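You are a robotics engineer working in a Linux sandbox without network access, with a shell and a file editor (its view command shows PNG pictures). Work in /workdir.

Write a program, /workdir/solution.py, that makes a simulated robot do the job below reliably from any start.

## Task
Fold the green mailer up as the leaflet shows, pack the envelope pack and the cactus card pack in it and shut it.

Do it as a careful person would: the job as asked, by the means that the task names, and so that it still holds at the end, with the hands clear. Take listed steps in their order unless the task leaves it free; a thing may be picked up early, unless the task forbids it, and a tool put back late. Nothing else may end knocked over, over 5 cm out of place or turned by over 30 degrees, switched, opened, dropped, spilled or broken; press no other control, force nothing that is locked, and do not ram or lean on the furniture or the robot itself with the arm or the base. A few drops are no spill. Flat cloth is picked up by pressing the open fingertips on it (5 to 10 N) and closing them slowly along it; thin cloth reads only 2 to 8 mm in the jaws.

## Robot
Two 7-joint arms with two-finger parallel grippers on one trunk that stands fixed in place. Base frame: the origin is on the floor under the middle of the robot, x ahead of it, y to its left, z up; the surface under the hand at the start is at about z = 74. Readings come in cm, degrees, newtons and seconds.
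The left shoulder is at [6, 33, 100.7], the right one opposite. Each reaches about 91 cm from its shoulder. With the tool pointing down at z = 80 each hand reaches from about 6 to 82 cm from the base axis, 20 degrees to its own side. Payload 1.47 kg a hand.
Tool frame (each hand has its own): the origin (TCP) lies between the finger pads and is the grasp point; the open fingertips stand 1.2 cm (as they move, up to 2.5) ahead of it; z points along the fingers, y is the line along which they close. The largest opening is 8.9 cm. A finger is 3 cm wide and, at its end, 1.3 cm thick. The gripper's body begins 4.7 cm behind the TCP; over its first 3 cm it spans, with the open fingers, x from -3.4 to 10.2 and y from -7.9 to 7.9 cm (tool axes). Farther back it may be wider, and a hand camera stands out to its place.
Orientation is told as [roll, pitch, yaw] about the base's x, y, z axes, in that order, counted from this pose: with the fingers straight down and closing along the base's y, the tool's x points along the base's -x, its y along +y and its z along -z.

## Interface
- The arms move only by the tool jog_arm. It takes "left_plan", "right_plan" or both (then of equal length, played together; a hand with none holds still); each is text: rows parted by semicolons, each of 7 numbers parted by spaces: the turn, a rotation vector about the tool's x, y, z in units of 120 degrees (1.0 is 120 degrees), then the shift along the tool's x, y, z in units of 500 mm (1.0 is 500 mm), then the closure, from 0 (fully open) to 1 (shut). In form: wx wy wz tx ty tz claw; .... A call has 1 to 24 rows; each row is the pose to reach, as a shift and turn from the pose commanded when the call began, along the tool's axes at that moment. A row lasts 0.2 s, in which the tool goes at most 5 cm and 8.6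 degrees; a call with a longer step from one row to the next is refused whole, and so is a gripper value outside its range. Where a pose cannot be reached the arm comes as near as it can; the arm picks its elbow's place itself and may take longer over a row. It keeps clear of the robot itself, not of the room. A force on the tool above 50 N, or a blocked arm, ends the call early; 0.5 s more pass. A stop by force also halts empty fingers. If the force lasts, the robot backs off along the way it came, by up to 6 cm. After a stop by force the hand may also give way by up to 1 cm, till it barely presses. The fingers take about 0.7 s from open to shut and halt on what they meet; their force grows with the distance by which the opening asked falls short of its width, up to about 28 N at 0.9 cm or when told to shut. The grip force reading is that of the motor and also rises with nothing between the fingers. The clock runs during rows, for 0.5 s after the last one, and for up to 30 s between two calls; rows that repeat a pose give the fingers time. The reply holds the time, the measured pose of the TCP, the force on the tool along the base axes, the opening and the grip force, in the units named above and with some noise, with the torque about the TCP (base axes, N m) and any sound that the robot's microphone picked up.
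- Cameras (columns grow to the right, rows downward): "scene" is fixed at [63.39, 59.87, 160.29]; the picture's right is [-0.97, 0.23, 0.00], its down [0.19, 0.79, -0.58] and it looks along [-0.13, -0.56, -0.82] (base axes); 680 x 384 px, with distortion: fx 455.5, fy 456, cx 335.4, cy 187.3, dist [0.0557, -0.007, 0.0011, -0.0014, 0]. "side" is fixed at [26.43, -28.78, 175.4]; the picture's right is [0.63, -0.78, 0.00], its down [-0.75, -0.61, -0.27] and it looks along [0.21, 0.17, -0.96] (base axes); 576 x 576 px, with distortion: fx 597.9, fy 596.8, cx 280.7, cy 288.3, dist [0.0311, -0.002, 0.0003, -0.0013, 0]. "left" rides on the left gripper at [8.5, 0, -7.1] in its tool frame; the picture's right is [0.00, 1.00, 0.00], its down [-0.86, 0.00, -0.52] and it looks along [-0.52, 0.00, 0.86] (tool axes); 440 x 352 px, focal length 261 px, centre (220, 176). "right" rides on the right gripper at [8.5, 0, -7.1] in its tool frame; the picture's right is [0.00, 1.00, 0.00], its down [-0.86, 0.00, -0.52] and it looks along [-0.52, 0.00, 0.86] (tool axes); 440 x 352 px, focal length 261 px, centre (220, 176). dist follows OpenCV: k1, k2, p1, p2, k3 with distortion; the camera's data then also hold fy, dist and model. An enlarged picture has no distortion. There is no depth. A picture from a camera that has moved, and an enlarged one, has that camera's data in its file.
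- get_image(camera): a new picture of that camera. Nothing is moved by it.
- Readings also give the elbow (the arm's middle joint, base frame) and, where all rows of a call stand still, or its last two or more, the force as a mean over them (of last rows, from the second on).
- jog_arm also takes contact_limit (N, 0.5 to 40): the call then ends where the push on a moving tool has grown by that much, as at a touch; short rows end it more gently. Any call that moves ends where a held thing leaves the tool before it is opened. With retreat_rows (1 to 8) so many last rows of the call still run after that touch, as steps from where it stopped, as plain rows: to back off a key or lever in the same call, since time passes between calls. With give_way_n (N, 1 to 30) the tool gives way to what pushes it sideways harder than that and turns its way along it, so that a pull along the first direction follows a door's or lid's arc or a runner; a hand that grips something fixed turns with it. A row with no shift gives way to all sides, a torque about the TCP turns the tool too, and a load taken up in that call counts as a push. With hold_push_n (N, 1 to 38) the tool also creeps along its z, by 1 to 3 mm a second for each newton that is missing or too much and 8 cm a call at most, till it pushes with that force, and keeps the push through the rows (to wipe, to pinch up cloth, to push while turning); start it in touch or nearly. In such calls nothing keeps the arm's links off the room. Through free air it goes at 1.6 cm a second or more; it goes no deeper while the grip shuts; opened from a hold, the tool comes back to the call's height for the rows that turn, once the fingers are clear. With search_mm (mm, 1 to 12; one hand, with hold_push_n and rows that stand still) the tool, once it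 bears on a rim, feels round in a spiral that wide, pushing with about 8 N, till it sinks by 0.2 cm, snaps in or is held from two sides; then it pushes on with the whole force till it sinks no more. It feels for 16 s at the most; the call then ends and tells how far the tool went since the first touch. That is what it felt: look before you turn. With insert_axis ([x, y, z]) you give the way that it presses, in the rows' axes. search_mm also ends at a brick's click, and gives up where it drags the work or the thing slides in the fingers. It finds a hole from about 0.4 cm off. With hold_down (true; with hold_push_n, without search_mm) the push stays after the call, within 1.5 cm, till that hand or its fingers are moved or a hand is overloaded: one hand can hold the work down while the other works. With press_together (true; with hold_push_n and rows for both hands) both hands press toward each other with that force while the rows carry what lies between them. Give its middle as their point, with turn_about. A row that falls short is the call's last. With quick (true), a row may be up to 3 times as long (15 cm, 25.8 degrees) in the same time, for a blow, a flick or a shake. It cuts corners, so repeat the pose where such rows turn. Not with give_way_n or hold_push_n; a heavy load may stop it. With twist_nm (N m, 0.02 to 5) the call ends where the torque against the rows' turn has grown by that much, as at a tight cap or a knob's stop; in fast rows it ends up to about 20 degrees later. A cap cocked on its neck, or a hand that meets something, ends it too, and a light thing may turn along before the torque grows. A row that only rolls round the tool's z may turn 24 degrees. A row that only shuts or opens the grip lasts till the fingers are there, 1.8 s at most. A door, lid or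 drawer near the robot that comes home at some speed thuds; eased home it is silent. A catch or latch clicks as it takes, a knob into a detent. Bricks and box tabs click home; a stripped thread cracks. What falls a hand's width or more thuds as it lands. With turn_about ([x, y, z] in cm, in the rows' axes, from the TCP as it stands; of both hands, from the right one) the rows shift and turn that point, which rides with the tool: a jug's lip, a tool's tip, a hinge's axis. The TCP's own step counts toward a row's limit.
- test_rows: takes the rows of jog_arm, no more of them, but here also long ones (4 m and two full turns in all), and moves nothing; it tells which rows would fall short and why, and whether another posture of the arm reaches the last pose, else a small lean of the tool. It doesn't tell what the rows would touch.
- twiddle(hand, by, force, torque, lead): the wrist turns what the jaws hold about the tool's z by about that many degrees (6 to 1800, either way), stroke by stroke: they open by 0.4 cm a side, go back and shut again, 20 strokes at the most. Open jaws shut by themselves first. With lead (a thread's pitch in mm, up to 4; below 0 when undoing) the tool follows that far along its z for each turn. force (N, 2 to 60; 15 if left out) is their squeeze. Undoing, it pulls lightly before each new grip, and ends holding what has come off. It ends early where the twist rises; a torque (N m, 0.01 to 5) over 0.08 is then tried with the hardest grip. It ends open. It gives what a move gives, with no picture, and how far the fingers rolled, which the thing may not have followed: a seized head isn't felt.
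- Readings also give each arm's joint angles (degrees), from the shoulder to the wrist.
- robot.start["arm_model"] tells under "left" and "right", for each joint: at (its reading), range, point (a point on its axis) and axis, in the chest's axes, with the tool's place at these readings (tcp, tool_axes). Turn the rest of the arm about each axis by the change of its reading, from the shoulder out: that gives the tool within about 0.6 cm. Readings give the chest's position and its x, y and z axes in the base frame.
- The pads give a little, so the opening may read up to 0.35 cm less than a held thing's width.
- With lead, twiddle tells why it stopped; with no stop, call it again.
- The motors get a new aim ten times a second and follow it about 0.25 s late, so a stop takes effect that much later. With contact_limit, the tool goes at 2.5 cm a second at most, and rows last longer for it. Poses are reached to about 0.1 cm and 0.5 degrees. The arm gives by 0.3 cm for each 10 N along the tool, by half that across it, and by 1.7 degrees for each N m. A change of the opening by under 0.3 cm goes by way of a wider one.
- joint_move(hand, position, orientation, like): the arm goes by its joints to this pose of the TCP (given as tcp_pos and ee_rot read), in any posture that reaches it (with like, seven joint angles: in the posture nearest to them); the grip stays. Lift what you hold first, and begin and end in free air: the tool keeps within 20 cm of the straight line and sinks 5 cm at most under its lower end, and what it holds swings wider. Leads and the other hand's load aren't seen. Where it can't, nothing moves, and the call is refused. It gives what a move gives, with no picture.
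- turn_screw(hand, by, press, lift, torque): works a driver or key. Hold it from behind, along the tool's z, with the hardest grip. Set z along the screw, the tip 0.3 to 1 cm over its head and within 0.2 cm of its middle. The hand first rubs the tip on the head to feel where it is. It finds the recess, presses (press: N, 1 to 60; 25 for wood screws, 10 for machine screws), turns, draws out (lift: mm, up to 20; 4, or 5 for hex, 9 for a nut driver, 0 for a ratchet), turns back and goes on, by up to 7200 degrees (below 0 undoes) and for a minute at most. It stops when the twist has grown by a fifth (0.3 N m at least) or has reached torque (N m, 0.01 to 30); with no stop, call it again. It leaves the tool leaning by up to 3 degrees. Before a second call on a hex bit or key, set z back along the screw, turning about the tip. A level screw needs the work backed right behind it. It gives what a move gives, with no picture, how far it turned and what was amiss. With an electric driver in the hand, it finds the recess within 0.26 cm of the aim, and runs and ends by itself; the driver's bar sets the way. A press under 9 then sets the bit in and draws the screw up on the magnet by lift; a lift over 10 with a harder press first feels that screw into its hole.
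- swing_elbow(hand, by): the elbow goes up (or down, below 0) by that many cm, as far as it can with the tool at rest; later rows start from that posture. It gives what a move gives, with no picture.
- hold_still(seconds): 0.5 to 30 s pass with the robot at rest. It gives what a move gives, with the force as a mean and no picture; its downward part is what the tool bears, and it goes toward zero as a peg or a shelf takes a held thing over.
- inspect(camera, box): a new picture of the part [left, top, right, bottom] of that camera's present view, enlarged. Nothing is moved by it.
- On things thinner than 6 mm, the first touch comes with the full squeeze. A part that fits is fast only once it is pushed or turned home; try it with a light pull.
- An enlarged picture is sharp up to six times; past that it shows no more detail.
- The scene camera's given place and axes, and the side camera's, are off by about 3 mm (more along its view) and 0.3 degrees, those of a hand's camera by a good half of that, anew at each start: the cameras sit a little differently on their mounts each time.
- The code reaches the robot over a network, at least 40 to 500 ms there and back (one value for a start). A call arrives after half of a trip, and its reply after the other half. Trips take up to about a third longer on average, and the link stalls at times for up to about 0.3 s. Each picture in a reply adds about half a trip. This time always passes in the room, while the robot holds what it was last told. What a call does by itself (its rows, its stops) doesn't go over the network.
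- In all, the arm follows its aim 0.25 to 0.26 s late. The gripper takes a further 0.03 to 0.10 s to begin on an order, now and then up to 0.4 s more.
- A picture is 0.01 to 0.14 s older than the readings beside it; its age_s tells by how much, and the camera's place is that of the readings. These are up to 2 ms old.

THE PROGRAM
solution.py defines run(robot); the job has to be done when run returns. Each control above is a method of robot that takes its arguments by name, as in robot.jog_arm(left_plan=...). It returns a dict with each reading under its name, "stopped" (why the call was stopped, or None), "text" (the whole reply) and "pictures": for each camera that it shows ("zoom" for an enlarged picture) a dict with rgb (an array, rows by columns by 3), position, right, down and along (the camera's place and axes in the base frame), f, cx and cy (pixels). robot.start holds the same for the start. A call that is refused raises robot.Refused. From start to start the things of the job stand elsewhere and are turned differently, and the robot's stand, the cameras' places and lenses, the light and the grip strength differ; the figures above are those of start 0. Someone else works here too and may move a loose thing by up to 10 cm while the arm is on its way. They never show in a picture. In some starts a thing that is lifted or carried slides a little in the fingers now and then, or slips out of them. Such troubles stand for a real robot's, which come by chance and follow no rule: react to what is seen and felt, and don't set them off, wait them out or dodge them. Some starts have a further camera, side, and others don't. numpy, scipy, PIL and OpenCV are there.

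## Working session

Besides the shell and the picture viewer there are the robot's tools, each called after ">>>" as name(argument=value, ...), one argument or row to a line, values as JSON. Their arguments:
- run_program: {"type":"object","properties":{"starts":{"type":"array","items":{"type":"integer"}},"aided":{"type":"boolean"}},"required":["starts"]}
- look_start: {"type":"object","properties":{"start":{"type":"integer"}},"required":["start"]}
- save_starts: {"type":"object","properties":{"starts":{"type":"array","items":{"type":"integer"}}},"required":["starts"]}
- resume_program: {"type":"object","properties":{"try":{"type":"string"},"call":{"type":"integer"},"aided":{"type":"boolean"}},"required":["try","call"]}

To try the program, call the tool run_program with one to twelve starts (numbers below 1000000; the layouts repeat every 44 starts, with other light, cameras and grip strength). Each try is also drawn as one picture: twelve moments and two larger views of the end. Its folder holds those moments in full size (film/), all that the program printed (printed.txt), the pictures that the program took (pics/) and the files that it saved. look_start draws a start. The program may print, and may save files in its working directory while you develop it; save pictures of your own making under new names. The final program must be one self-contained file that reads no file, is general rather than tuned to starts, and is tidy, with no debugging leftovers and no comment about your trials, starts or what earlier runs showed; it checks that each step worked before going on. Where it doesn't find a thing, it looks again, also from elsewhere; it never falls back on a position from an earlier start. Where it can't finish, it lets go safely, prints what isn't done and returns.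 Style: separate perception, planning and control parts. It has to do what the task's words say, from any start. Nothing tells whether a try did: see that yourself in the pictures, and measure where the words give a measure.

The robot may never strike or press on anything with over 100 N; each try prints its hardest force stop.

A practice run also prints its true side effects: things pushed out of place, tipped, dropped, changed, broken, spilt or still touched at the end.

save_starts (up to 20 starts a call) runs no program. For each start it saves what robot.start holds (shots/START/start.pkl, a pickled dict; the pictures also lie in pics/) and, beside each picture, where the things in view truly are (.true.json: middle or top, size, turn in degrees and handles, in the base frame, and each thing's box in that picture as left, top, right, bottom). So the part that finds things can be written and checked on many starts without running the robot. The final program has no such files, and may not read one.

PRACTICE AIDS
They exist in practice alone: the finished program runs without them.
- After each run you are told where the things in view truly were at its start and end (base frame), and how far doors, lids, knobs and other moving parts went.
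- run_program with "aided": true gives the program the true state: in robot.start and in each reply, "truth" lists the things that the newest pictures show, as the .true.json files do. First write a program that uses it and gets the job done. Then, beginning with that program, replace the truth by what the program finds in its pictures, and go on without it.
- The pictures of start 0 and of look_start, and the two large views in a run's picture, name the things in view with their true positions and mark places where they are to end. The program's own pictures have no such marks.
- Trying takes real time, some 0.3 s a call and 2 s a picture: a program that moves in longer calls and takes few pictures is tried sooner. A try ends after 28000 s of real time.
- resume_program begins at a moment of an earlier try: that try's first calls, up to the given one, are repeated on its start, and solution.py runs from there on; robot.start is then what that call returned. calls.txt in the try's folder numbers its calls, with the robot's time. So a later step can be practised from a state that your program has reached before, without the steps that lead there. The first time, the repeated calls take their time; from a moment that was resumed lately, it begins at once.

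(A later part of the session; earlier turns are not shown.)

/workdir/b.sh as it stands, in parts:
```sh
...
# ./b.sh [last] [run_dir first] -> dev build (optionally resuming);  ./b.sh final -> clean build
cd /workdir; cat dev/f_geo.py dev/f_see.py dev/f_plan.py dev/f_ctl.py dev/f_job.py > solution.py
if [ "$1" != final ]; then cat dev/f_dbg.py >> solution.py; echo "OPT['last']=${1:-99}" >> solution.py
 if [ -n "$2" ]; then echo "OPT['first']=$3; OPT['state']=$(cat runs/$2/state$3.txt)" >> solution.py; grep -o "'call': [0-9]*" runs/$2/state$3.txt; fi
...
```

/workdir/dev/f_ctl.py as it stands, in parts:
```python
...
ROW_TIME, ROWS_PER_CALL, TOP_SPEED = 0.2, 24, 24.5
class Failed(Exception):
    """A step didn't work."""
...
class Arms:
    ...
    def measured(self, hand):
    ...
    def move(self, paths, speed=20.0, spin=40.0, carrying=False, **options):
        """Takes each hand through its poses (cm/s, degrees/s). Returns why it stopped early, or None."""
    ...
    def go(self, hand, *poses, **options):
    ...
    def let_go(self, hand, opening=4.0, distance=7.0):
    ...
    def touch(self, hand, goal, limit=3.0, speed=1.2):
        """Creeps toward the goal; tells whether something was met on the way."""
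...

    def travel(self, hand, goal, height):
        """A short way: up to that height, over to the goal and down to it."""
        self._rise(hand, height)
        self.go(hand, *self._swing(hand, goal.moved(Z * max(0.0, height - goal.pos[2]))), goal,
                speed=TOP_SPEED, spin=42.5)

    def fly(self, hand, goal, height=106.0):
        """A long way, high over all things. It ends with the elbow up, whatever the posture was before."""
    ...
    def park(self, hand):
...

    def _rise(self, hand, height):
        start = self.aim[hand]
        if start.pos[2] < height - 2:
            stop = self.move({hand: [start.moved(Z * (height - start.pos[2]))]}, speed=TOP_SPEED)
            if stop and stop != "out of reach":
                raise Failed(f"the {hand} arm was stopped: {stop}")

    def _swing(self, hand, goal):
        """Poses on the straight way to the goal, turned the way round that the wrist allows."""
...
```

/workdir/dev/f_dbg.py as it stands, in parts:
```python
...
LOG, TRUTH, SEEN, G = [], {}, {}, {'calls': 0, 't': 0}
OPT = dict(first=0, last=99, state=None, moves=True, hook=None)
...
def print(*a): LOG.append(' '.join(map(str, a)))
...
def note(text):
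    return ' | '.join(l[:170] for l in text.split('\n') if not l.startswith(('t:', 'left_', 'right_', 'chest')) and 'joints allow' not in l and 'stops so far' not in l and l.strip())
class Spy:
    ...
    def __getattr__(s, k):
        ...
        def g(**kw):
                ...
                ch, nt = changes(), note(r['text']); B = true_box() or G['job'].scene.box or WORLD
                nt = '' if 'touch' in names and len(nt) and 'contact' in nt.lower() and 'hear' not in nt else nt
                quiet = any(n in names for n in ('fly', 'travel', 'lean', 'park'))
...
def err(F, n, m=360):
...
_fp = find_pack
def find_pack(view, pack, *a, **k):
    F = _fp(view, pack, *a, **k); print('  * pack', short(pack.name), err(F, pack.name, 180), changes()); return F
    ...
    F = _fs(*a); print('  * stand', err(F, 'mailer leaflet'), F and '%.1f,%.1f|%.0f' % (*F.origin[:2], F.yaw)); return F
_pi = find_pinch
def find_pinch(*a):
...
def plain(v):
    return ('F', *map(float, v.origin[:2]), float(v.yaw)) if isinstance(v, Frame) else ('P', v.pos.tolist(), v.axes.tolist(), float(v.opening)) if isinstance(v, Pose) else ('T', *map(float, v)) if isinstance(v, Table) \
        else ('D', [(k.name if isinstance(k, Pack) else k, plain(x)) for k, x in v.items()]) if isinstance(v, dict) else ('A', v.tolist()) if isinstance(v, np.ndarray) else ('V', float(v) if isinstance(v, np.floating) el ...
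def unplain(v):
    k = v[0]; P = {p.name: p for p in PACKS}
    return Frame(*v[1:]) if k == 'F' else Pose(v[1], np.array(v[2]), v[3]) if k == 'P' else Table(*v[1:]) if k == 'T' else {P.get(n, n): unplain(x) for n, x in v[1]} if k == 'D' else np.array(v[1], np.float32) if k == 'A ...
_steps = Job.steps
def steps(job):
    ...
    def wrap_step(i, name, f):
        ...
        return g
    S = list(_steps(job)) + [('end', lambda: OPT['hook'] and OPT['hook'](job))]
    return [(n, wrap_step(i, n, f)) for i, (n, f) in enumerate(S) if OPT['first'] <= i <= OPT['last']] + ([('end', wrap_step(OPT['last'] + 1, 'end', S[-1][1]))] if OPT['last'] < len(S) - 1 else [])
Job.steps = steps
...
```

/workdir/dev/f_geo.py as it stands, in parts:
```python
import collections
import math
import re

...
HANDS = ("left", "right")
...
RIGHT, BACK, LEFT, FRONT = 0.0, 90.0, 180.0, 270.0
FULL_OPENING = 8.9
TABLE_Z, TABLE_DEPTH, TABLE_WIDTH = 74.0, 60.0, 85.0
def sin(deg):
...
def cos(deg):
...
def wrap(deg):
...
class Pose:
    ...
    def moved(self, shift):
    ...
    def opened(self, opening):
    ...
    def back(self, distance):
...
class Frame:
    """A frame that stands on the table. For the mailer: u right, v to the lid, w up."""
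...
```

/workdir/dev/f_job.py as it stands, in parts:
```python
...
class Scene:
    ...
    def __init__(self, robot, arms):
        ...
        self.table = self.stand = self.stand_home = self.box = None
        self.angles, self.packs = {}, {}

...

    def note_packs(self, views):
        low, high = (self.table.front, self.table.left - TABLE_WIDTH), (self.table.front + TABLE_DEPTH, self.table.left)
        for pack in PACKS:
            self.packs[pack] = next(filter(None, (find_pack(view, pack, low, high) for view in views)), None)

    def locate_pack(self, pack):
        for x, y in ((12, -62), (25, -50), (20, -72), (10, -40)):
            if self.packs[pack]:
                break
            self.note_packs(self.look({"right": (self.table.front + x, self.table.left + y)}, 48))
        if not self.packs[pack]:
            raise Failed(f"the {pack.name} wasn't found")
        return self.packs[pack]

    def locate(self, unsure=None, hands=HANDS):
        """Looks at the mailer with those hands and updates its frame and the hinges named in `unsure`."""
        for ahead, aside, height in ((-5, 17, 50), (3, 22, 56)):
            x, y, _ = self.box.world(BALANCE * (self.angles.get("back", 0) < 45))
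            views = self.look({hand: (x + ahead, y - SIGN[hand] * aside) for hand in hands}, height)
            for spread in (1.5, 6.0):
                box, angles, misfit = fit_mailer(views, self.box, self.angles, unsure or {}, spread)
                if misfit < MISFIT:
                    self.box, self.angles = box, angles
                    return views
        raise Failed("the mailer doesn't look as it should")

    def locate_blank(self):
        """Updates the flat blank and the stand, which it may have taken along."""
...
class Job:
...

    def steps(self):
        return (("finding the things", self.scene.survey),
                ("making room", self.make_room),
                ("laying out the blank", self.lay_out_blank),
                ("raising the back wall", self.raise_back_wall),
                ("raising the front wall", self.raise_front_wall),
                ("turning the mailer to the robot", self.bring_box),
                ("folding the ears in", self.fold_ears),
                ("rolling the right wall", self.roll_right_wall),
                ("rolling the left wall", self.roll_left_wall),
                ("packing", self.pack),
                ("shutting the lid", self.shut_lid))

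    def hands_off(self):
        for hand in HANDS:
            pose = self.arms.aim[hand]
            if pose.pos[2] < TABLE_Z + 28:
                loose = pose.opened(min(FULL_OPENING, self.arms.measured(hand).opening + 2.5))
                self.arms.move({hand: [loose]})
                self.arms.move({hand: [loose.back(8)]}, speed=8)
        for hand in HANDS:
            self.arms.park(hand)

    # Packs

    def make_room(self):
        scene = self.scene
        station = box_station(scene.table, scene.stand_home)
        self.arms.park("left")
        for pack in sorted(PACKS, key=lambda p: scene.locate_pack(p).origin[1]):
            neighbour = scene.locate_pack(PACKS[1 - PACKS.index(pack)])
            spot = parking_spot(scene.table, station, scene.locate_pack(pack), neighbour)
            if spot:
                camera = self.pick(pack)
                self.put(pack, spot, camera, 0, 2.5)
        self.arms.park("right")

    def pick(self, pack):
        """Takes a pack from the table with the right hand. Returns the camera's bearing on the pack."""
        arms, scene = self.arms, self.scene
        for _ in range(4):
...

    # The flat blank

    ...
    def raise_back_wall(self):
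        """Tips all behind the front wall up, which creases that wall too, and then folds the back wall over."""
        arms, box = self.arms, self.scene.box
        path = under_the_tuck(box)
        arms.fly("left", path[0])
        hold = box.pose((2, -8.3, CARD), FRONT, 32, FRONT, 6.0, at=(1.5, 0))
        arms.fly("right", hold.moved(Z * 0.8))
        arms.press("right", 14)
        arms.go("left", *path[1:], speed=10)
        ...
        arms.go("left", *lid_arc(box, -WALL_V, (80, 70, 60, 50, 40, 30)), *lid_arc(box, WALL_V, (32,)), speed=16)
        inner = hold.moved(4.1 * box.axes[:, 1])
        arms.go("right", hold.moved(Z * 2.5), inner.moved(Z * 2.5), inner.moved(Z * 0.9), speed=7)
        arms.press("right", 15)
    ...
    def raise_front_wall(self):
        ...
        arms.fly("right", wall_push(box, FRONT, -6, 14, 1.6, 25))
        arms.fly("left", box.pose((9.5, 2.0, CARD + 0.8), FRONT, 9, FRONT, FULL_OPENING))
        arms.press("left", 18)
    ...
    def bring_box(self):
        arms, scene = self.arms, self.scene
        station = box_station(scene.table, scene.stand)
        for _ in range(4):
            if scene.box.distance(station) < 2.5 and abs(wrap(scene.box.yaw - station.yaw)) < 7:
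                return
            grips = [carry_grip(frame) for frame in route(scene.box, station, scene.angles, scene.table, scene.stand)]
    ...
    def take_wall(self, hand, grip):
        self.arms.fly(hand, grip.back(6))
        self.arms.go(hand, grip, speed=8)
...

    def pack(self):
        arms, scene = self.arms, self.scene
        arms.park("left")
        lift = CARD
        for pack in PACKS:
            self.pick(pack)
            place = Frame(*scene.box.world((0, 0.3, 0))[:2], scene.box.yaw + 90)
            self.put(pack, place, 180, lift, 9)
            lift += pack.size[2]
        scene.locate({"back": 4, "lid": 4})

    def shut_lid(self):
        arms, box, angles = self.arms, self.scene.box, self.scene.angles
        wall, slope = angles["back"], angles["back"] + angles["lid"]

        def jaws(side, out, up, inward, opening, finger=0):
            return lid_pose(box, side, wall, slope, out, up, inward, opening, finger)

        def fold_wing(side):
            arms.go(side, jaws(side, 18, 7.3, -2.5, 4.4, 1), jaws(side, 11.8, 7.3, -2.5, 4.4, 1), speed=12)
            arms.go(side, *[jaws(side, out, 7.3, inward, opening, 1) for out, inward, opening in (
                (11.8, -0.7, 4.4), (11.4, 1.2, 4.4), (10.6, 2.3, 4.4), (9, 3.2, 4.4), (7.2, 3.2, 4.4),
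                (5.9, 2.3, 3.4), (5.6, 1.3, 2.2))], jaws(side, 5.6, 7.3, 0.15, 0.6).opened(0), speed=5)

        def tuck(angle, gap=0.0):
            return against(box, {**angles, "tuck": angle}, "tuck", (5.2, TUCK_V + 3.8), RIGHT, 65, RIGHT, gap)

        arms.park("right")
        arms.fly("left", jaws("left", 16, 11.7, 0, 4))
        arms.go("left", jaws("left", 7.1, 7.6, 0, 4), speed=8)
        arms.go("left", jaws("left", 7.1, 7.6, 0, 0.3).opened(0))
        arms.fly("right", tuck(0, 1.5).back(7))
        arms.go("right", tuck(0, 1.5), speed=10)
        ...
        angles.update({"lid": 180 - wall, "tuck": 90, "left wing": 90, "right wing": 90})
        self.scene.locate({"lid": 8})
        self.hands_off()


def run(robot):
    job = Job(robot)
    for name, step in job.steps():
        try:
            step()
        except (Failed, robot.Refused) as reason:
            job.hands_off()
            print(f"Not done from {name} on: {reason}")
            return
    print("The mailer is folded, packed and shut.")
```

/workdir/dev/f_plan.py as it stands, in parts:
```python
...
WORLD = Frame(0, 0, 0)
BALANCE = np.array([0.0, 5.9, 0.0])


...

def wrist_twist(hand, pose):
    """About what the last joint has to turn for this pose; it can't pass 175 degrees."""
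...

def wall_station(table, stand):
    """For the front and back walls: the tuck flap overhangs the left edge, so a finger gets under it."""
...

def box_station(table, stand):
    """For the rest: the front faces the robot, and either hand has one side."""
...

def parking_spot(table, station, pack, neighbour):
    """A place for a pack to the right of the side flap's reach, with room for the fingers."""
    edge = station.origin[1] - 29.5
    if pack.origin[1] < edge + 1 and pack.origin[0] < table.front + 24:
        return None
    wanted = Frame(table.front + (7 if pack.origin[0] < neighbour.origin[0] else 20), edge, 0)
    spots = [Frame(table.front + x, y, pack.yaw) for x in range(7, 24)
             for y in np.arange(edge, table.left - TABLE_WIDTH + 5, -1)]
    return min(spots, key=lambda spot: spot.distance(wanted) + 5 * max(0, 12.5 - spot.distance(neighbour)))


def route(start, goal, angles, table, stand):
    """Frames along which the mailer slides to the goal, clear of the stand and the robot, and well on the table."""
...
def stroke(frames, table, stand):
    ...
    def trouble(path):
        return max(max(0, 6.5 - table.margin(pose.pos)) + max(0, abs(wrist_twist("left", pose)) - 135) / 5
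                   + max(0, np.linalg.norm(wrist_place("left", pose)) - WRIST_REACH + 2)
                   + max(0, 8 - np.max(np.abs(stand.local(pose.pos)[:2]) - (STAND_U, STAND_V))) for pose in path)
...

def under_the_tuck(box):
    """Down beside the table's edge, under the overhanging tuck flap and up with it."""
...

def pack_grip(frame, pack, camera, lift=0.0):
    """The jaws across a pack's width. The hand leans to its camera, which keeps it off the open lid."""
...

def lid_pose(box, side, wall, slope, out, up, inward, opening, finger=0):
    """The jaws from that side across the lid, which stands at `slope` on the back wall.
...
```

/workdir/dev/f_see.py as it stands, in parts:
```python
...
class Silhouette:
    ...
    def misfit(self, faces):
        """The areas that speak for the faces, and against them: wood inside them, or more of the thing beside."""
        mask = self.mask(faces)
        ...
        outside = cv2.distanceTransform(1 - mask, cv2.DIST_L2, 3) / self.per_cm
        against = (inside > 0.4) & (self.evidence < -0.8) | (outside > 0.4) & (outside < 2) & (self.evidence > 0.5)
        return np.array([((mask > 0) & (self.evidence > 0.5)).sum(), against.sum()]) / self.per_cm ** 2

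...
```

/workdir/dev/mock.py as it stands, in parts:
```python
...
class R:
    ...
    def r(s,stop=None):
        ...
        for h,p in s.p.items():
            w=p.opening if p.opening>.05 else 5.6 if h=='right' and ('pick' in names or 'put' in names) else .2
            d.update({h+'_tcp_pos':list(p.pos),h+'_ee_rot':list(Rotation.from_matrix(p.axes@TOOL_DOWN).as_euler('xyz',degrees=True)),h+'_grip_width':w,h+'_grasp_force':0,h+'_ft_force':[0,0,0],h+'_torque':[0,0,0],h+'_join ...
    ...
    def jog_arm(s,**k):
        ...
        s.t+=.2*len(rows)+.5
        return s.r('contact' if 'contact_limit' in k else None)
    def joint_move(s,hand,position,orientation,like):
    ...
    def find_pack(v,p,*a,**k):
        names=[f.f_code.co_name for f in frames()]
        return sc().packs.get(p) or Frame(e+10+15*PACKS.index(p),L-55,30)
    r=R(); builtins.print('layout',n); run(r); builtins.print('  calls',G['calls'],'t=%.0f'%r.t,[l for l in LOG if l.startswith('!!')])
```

```bash
cd /workdir && python3 - <<'E'
p=open('dev/f_plan.py').read()
a=p.index('def wall_station'); b=p.index('def box_station')
p=p[:a]+'''def wall_reach(box):
    """The longer of the reaches that the two arms need to raise the back wall."""
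    return max(reach("left", under_the_tuck(box)[1]), reach("right", blank_hold(box, -4.2)))


def wall_station(table, stand):
    """For the front and back walls: the tuck flap overhangs the left edge, so a finger gets under it."""
    places = [Frame(max(table.front + x, ROBOT_FRONT + 22), table.left - 22.8 * cos(yaw) - 2 * sin(yaw), yaw)
              for x in (10, 8.5) for yaw in range(0, 21, 5)]
    return min(places, key=lambda place: into_stand(stand, place.world(rim({}))) + place.yaw / 20
               + max(0, wall_reach(place) - WRIST_REACH))


def at_station(box, station):
    """Whether the tuck flap lies within 2 cm of its place over the edge, and the rest of the blank about right."""
    flap = (2, TUCK_V, 0)
    return (abs(box.world(flap)[1] - station.world(flap)[1]) < 2 and abs(box.origin[0] - station.origin[0]) < 2.5
            and abs(wrap(box.yaw - station.yaw)) < 8 and wall_reach(box) < max(70, wall_reach(station) + 1.5))


'''+p[b:]
p=p.replace('''def wrist_twist(''','''def reach(hand, pose):
    return np.linalg.norm(wrist_place(hand, pose))


def wrist_twist(''')
p=p.replace('np.linalg.norm(wrist_place("left", pose)) - WRIST_REACH + 2','reach("left", pose) - WRIST_REACH + 2')
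p=p.replace('''def under_the_tuck(''','''def blank_hold(box, v):
    """The right hand's fingertips on the blank. The hand leans away from the rising lid."""
    return box.pose((2, v, CARD), FRONT, 32, FRONT, 6.0, at=(1.5, 0))


def under_the_tuck(''')
a=p.index('def parking_spot'); b=p.index('def route(')
p=p[:a]+'''def parking_spot(table, station, pack, neighbour):
    """A place for a pack to the right of the side flap's reach, with room for the fingers; None if it lies well."""
    edge, far = station.origin[1] - 29.5, min(table.front + 23, 65)
    if pack.origin[1] < edge + 1.5 and pack.origin[0] < far + 1:
        return None
    wanted = Frame(table.front + (6 if pack.origin[0] < neighbour.origin[0] else 19), edge, 0)
    spots = [Frame(x, y, 90) for x in np.arange(table.front + 6, far)
             for y in np.arange(edge, table.left - TABLE_WIDTH + 5, -1)]
    return min(spots or [wanted], key=lambda spot: spot.distance(wanted) + 5 * max(0, 12.5 - spot.distance(neighbour)))


'''+p[b:]
a=p.index('def pack_grip'); b=p.index('def lid_pose')
p=p[:a]+'''def pack_grip(frame, pack, lean, lift=0.0):
    """The jaws across a pack's width, with the camera on the side to which the frame's x axis points."""
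    return frame.pose((0, 0, 0.65 + lift), 0, lean, 0, pack.size[1])


def easiest_grip(frame, pack, leans):
    """The way round (as a frame) and the lean in which the right hand takes a pack best."""
    def strain(option):
        grip = pack_grip(option[0], pack, option[1]).back(5)
        return (max(0, abs(wrist_twist("right", grip) - 15) - 115) / 4 + max(0, reach("right", grip) - WRIST_REACH + 2)
                + abs(wrap(option[0].yaw - 110)) / 200)

    return min(((frame.shifted(0, turn), lean) for lean in leans for turn in (0, 180)), key=strain)


def pack_place(box):
    """In the middle of the mailer, clear of the lid's wings and the tuck flap."""
    return Frame(*box.world((0, 0.3, 0))[:2], box.yaw + FRONT)


def lies_well(box, frame, pack):
    corners = box.local(frame.world([(x * pack.size[0] / 2, y * pack.size[1] / 2, 0) for x in (-1, 1) for y in (-1, 1)]))
    return abs(corners[:, 0]).max() < 6 and corners[:, 1].min() > 0.6 - WALL_V


'''+p[b:]
p=p.replace("BALANCE = np.array([0.0, 5.9, 0.0])","BALANCE = np.array([0.0, 5.9, 0.0])\nOFF_THE_LID = 12.0")
open('dev/f_plan.py','w').write(p)

s=open('dev/f_see.py').read()
s=s.replace('''        """The areas that speak for the faces, and against them: wood inside them, or more of the thing beside."""''','''        """The areas that speak for the faces, and against them: wood within their outline, or the thing beyond."""''')
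s=s.replace('''        against = (inside > 0.4) & (self.evidence < -0.8) | (outside > 0.4) & (outside < 2) & (self.evidence > 0.5)
''','''        against = (abs(inside - 1.2) < 0.8) & (self.evidence < -0.8) | (abs(outside - 1.2) < 0.8) & (self.evidence > 0.5)
''')
s=s.replace('''def find_pack(''','''def has_moved(view, box, angles):
    """Whether the mailer, as far as the view shows it, is clearly not in that place."""
    faces = [box.world(face) for face in outlines(angles).values()]
    agree, against = Silhouette(view, view.green(), np.vstack(faces), 4).misfit(faces)
    return against > 1e3 + 0.2 * agree


def find_pack(''')
open('dev/f_see.py','w').write(s)

j=open('dev/f_job.py').read()
a=j.index('    def note_packs'); b=j.index('    def locate(')
j=j[:a]+'''    def note_packs(self, views):
        low, high = (self.table.front, self.table.left - TABLE_WIDTH), (self.table.front + TABLE_DEPTH, self.table.left)
        for pack in PACKS:
            self.packs[pack] = next(filter(None, (find_pack(view, pack, low, high) for view in views)), None)

    def level(self, frame):
        """How high over the table a pack lies at that place."""
        inside = "right top" in self.angles and (abs(self.box.local(frame.origin)[:2]) < (SIDE_U, WALL_V)).all()
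        return CARD + sum(pack.size[2] for pack in self.packed) if inside else 0.0

    def sight_pack(self, pack, near):
        """Looks for the pack from where the right hand is. The frame found is the way round that `near` is."""
        seen = find_pack(self.view("right"), pack, near.origin - 10, near.origin + 10, self.level(near))
        self.packs[pack] = seen and Frame(*seen.origin[:2], near.yaw + wrap(2 * (seen.yaw - near.yaw)) / 2)
        return self.packs[pack]

    def locate_pack(self, pack):
        for x, y in ((12, -62), (12, -46), (25, -54), (20, -72), (20, -30)):
            if self.packs[pack]:
                break
            self.arms.park("left")
            self.note_packs(self.look({"right": (self.table.front + x, self.table.left + y)}, 48))
        if not self.packs[pack]:
            raise Failed(f"the {pack.name} wasn't found")
        return self.packs[pack]

'''+j[b:]
j=j.replace("self.angles, self.packs = {}, {}","self.angles, self.packs, self.packed = {}, {}, []")
a=j.index('    def steps(self)'); b=j.index('    # The flat blank')
j=j[:a]+'''    def steps(self):
        """Name, action, and the hinges that are in doubt when the action has failed."""
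        ears = [f"{side} {end} ear" for side in HANDS for end in ("back", "front")]
        return (("finding the things", self.scene.survey, None),
                ("making room", self.make_room, None),
                ("laying out the blank", self.lay_out_blank, None),
                ("raising the back wall", self.raise_back_wall, ["back", "lid", "front"]),
                ("raising the front wall", self.raise_front_wall, ["front", "left front ear", "right front ear"]),
                ("turning the mailer to the robot", self.bring_box, []),
                ("folding the ears in", self.fold_ears, ears),
                ("rolling the right wall", self.roll_right_wall, ["right outer", "right top", "right inner"]),
                ("rolling the left wall", self.roll_left_wall, ["left outer", "left top", "left inner"]),
                ("packing", self.pack, []),
                ("shutting the lid", self.shut_lid, ["lid", "tuck", "left wing", "right wing"]))

    def attempt(self, action, hinges):
        """Tries a step up to four times. Returns None, or why it failed last."""
        for again in range(4):
            try:
                if again and hinges is not None:
                    self.scene.locate({"back": 8, "lid": 6, **dict.fromkeys(hinges, 25)})
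                return action()
            except (Failed, self.arms.robot.Refused) as failure:
                reason = failure
                self.hands_off()
        return reason

    def hands_off(self):
        """Sets down what is held, lets go and takes the hands away."""
        arms = self.arms
        with contextlib.suppress(Failed, arms.robot.Refused):
            if arms.aim["right"].opening == 0 and arms.measured("right").opening > 4:
                arms.touch("right", arms.aim["right"].moved(-Z * 15), speed=2.5)
            for hand in HANDS:
                if arms.aim[hand].pos[2] < TABLE_Z + 24:
                    loose = arms.aim[hand].opened(min(FULL_OPENING, arms.measured(hand).opening + 2))
                    arms.move({hand: [loose]})
                    arms.move({hand: [loose.back(8)]}, speed=8)
        for hand in sorted(HANDS, key=lambda h: -arms.aim[h].pos[2]):
            with contextlib.suppress(Failed, arms.robot.Refused):
                arms.park(hand)

    def approach(self, hand, pose):
        """Brings a hand close to the mailer and makes sure that this still lies where it was seen."""
        self.arms.fly(hand, pose)
        if has_moved(self.scene.view(hand), self.scene.box, self.scene.angles):
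            raise Failed("the mailer has moved")

    # Packs

    def make_room(self):
        scene = self.scene
        station = box_station(scene.table, scene.stand_home)
        self.arms.park("left")
        for pack in sorted(PACKS, key=lambda p: scene.locate_pack(p).origin[1]):
            neighbour = scene.locate_pack(PACKS[1 - PACKS.index(pack)])
            spot = parking_spot(scene.table, station, scene.locate_pack(pack), neighbour)
            if spot:
                frame, lean = self.pick(pack, (OFF_THE_LID, -15))
                spot = easiest_grip(spot, pack, [lean])[0]
                self.carry(pack, spot, lean, 2.8)
                self.set_down(pack, spot, lean)
        self.arms.park("right")

    def pick(self, pack, leans):
        """Takes a pack with the right hand. Returns where it lay and how the hand leans on it."""
        arms, scene = self.arms, self.scene
        for _ in range(4):
            frame, lean = easiest_grip(scene.locate_pack(pack), pack, leans)
            lift = scene.level(frame)
            opening = pack.size[1] + 2 if lift else FULL_OPENING
            arms.fly("right", pack_grip(frame, pack, lean, lift).opened(opening).back(9))
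            seen = scene.sight_pack(pack, frame)
            if seen and seen.distance(frame) < 1.5:
                grip = pack_grip(seen, pack, lean, lift).opened(opening)
                arms.go("right", grip.back(4), speed=15)
                if not arms.move({"right": [grip]}, speed=4) and abs(arms.grip("right", 0) - pack.size[1]) < 0.7:
                    return seen, lean
                arms.let_go("right", opening)
                scene.packs[pack] = None
        raise Failed(f"the {pack.name} couldn't be picked up")

    def carry(self, pack, place, lean, lift):
        """Takes the held pack to that height over the place: first up, or last down."""
        self.scene.packs[pack] = None
        goal = pack_grip(place, pack, lean, lift).opened(0)
        self.arms.travel("right", goal, goal.pos[2], carrying=True)
        if abs(self.arms.measured("right").opening - pack.size[1]) > 0.7:
            raise Failed(f"the {pack.name} slipped out")

    def set_down(self, pack, place, lean):
        """Lowers the held pack till it bears, lets go and sees where it lies. Returns that, or None."""
        arms = self.arms
        goal = pack_grip(place, pack, lean, self.scene.level(place)).opened(0)
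        if not arms.touch("right", goal.moved(Z * 1.0), limit=2, speed=2.5):
            arms.touch("right", goal.moved(-Z * 0.4), limit=2)
        if arms.aim["right"].pos[2] > goal.pos[2] + 2:
            return None
        arms.let_go("right", pack.size[1] + 1.6, 9)
        return self.scene.sight_pack(pack, place)

'''+j[b:]
j=j.replace('''        arms, box = self.arms, self.scene.box
        path = under_the_tuck(box)
        arms.fly("left", path[0])
        hold = box.pose((2, -8.3, CARD), FRONT, 32, FRONT, 6.0, at=(1.5, 0))
        arms.fly("right", hold.moved(Z * 0.8))
''','''        if self.scene.angles.get("back", 0) > 55:
            return
        if not at_station(self.scene.box, wall_station(self.scene.table, self.scene.stand_home)):
            self.lay_out_blank()
        arms, box = self.arms, self.scene.box
        path, hold, inner = under_the_tuck(box), blank_hold(box, -8.3), blank_hold(box, -4.2)
        arms.fly("left", path[0])
        self.approach("right", hold.moved(Z * 0.8))
''').replace("        inner = hold.moved(4.1 * box.axes[:, 1])\n","")
j=j.replace('arms.fly("left", box.pose((9.5, 2.0, CARD + 0.8), FRONT, 9, FRONT, FULL_OPENING))','self.approach("left", box.pose((9.5, 2.0, CARD + 0.8), FRONT, 9, FRONT, FULL_OPENING))')
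j=j.replace('        self.arms.fly(hand, grip.back(6))','        self.approach(hand, grip.back(6))')
j=j.replace('arms.fly("left", jaws("left", 16, 11.7, 0, 4))','self.approach("left", jaws("left", 16, 11.7, 0, 4))')
j=j.replace('''        station = box_station(scene.table, scene.stand)
        for _ in range(4):''','''        station = box_station(scene.table, scene.stand)
        scene.packs = dict.fromkeys(PACKS)
        self.make_room()
        for _ in range(4):''')
a=j.index('    def pack(self)'); b=j.index('    def shut_lid')
j=j[:a]+'''    def pack(self):
        for pack in PACKS[len(self.scene.packed):]:
            self.arms.park("left")
            self.stow(pack)
            self.scene.packed.append(pack)
        self.scene.locate({"back": 4, "lid": 4})

    def stow(self, pack):
        """Brings a pack into the mailer, low over the table as far as that goes."""
        scene, box = self.scene, self.scene.box
        place = pack_place(box)
        beside = place.shifted(17 * box.axes[:, 0] - 3 * box.axes[:, 1])
        for _ in range(4):
            frame = scene.locate_pack(pack)
            if scene.level(frame) and lies_well(box, frame, pack):
                return
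            frame, lean = self.pick(pack, [OFF_THE_LID])
            if scene.level(frame):
                self.carry(pack, place, lean, scene.level(frame) + 1.2)
            else:
                if box.local(frame.origin)[0] > 19:
                    self.carry(pack, beside, lean, 2.8)
                self.carry(pack, place, lean, WALL_H + 1.8)
                if has_moved(scene.view("right"), box, scene.angles):
                    raise Failed("the mailer has moved")
            if not self.set_down(pack, place, lean) and self.arms.aim["right"].opening == 0:
                # The pack has shifted in the jaws and caught on a wall.
                self.carry(pack, beside, lean, WALL_H + 2.5)
                self.set_down(pack, beside, lean)
        raise Failed(f"the {pack.name} doesn't lie well in the mailer")

'''+j[b:]
j=j.replace('''        self.scene.locate({"lid": 8})
        self.hands_off()
''','''        self.scene.locate({"lid": 8, "tuck": 15})
        if wall + self.scene.angles["lid"] < 172 or self.scene.angles["tuck"] < 70:
            raise Failed("the lid isn't shut")
''')
j=j[:j.index('def run(robot)')]+'''def run(robot):
    job = Job(robot)
    for name, action, hinges in job.steps():
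        reason = job.attempt(action, hinges)
        if reason:
            print(f"Not done from {name} on: {reason}")
            return
    job.hands_off()
    print("The mailer is folded, packed and shut.")
'''
open('dev/f_job.py','w').write(j)
g=open('dev/f_geo.py').read().replace("import collections\n","import collections\nimport contextlib\n"); open('dev/f_geo.py','w').write(g)
c=open('dev/f_ctl.py').read()
c=c.replace('''    def travel(self, hand, goal, height):
        """A short way: up to that height, over to the goal and down to it."""
        self._rise(hand, height)
        self.go(hand, *self._swing(hand, goal.moved(Z * max(0.0, height - goal.pos[2]))), goal,
                speed=TOP_SPEED, spin=42.5)
''','''    def travel(self, hand, goal, height, carrying=False):
        """A short way: up to that height, over to the goal and down to it."""
        self._rise(hand, height, carrying)
        self.go(hand, *self._swing(hand, goal.moved(Z * max(0.0, height - goal.pos[2]))), goal,
                speed=TOP_SPEED, spin=42.5, carrying=carrying)
''').replace('''    def _rise(self, hand, height):
        start = self.aim[hand]
        if start.pos[2] < height - 2:
            stop = self.move({hand: [start.moved(Z * (height - start.pos[2]))]}, speed=TOP_SPEED)
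''','''    def _rise(self, hand, height, carrying=False):
        start = self.aim[hand]
        if start.pos[2] < height - 0.5:
            stop = self.move({hand: [start.moved(Z * (height - start.pos[2]))]},
                             speed=10 if carrying else TOP_SPEED, carrying=carrying)
''')
open('dev/f_ctl.py','w').write(c)
d=open('dev/f_dbg.py').read()
d=d.replace('''    S = list(_steps(job)) + [('end', lambda: OPT['hook'] and OPT['hook'](job))]
    return [(n, wrap_step(i, n, f)) for i, (n, f) in enumerate(S) if OPT['first'] <= i <= OPT['last']] + ([('end', wrap_step(OPT['last'] + 1, 'end', S[-1][1]))] if OPT['last'] < len(S) - 1 else [])''','''    S = list(_steps(job)) + [('end', lambda: OPT['hook'] and OPT['hook'](job), None)]
    return [(n, wrap_step(i, n, f), h) for i, (n, f, h) in enumerate(S) if OPT['first'] <= i <= OPT['last']] + ([('end', wrap_step(OPT['last'] + 1, 'end', S[-1][1]), None)] if OPT['last'] < len(S) - 1 else [])''')
d=d.replace("_pi = find_pinch","""_hm = has_moved
def has_moved(view, box, angles):
    faces = [box.world(face) for face in outlines(angles).values()]
    print('  * confirm call %d' % G['calls'], Silhouette(view, view.green(), np.vstack(faces), 4).misfit(faces), err(box, 'green mailer'))
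    pickle.dump((view.position, view.axes, view.focal, view.centre, view.green().astype(np.float16), plain(box), angles), open('confirm%d.pkl' % G['calls'], 'wb'))
    return _hm(view, box, angles)
_pi = find_pinch""")
d=d.replace("else ('A', v.tolist())","else ('L', [p.name for p in v]) if isinstance(v, list) else ('A', v.tolist())").replace("else np.array(v[1], np.float32) if k == 'A'","else [P[n] for n in v[1]] if k == 'L' else np.array(v[1], np.float32) if k == 'A'")
d=d.replace("l[:170] for l in","l[:110] for l in").replace("nt = '' if 'touch' in names and len(nt) and 'contact' in nt.lower() and 'hear' not in nt else nt","nt = '' if 'changed by as much' in nt and 'hear' not in nt else nt")
open('dev/f_dbg.py','w').write(d)
m=open('dev/mock.py').read()
m=m.replace("('pick' in names or 'put' in names)","('pick' in names or 'carry' in names)")
m=m.replace("        return sc().packs.get(p) or Frame(e+10+15*PACKS.index(p),L-55,30)","""        if 'set_down' in names: return next(f for f in frames() if f.f_code.co_name=='set_down').f_locals['place']
        return sc().packs.get(p) or Frame(e+10+15*PACKS.index(p),L-55 if 'bring_box' not in names else -28,30)
    has_moved=lambda *a:False""")
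m=m.replace("return s.r('contact' if 'contact_limit' in k else None)","return s.r('contact' if 'contact_limit' in k else None)")
open('dev/mock.py','w').write(m)
E
./b.sh && python3 dev/mock.py | grep -v "twist -\?1[4-8]"
```

```text
1555 solution.py
layout 1
  warn pick 1096 right reach 70 twist 11
  warn slide 1157 left reach 68 twist -1
The mailer is folded, packed and shut.
  calls 426 t=847 []
layout 12
  warn pick 1096 right reach 70 twist 1
  warn slide 1160 left reach 68 twist 5
  warn look 950 left reach 68 twist 13
  warn slide 1157 left reach 72 twist 5
  warn raise_back_wall 1202 left reach 68 twist 48
  warn approach 1069 right reach 69 twist -122
The mailer is folded, packed and shut.
  calls 439 t=867 []
layout 14
The mailer is folded, packed and shut.
  calls 380 t=750 []
layout 10
The mailer is folded, packed and shut.
  calls 350 t=699 []
```

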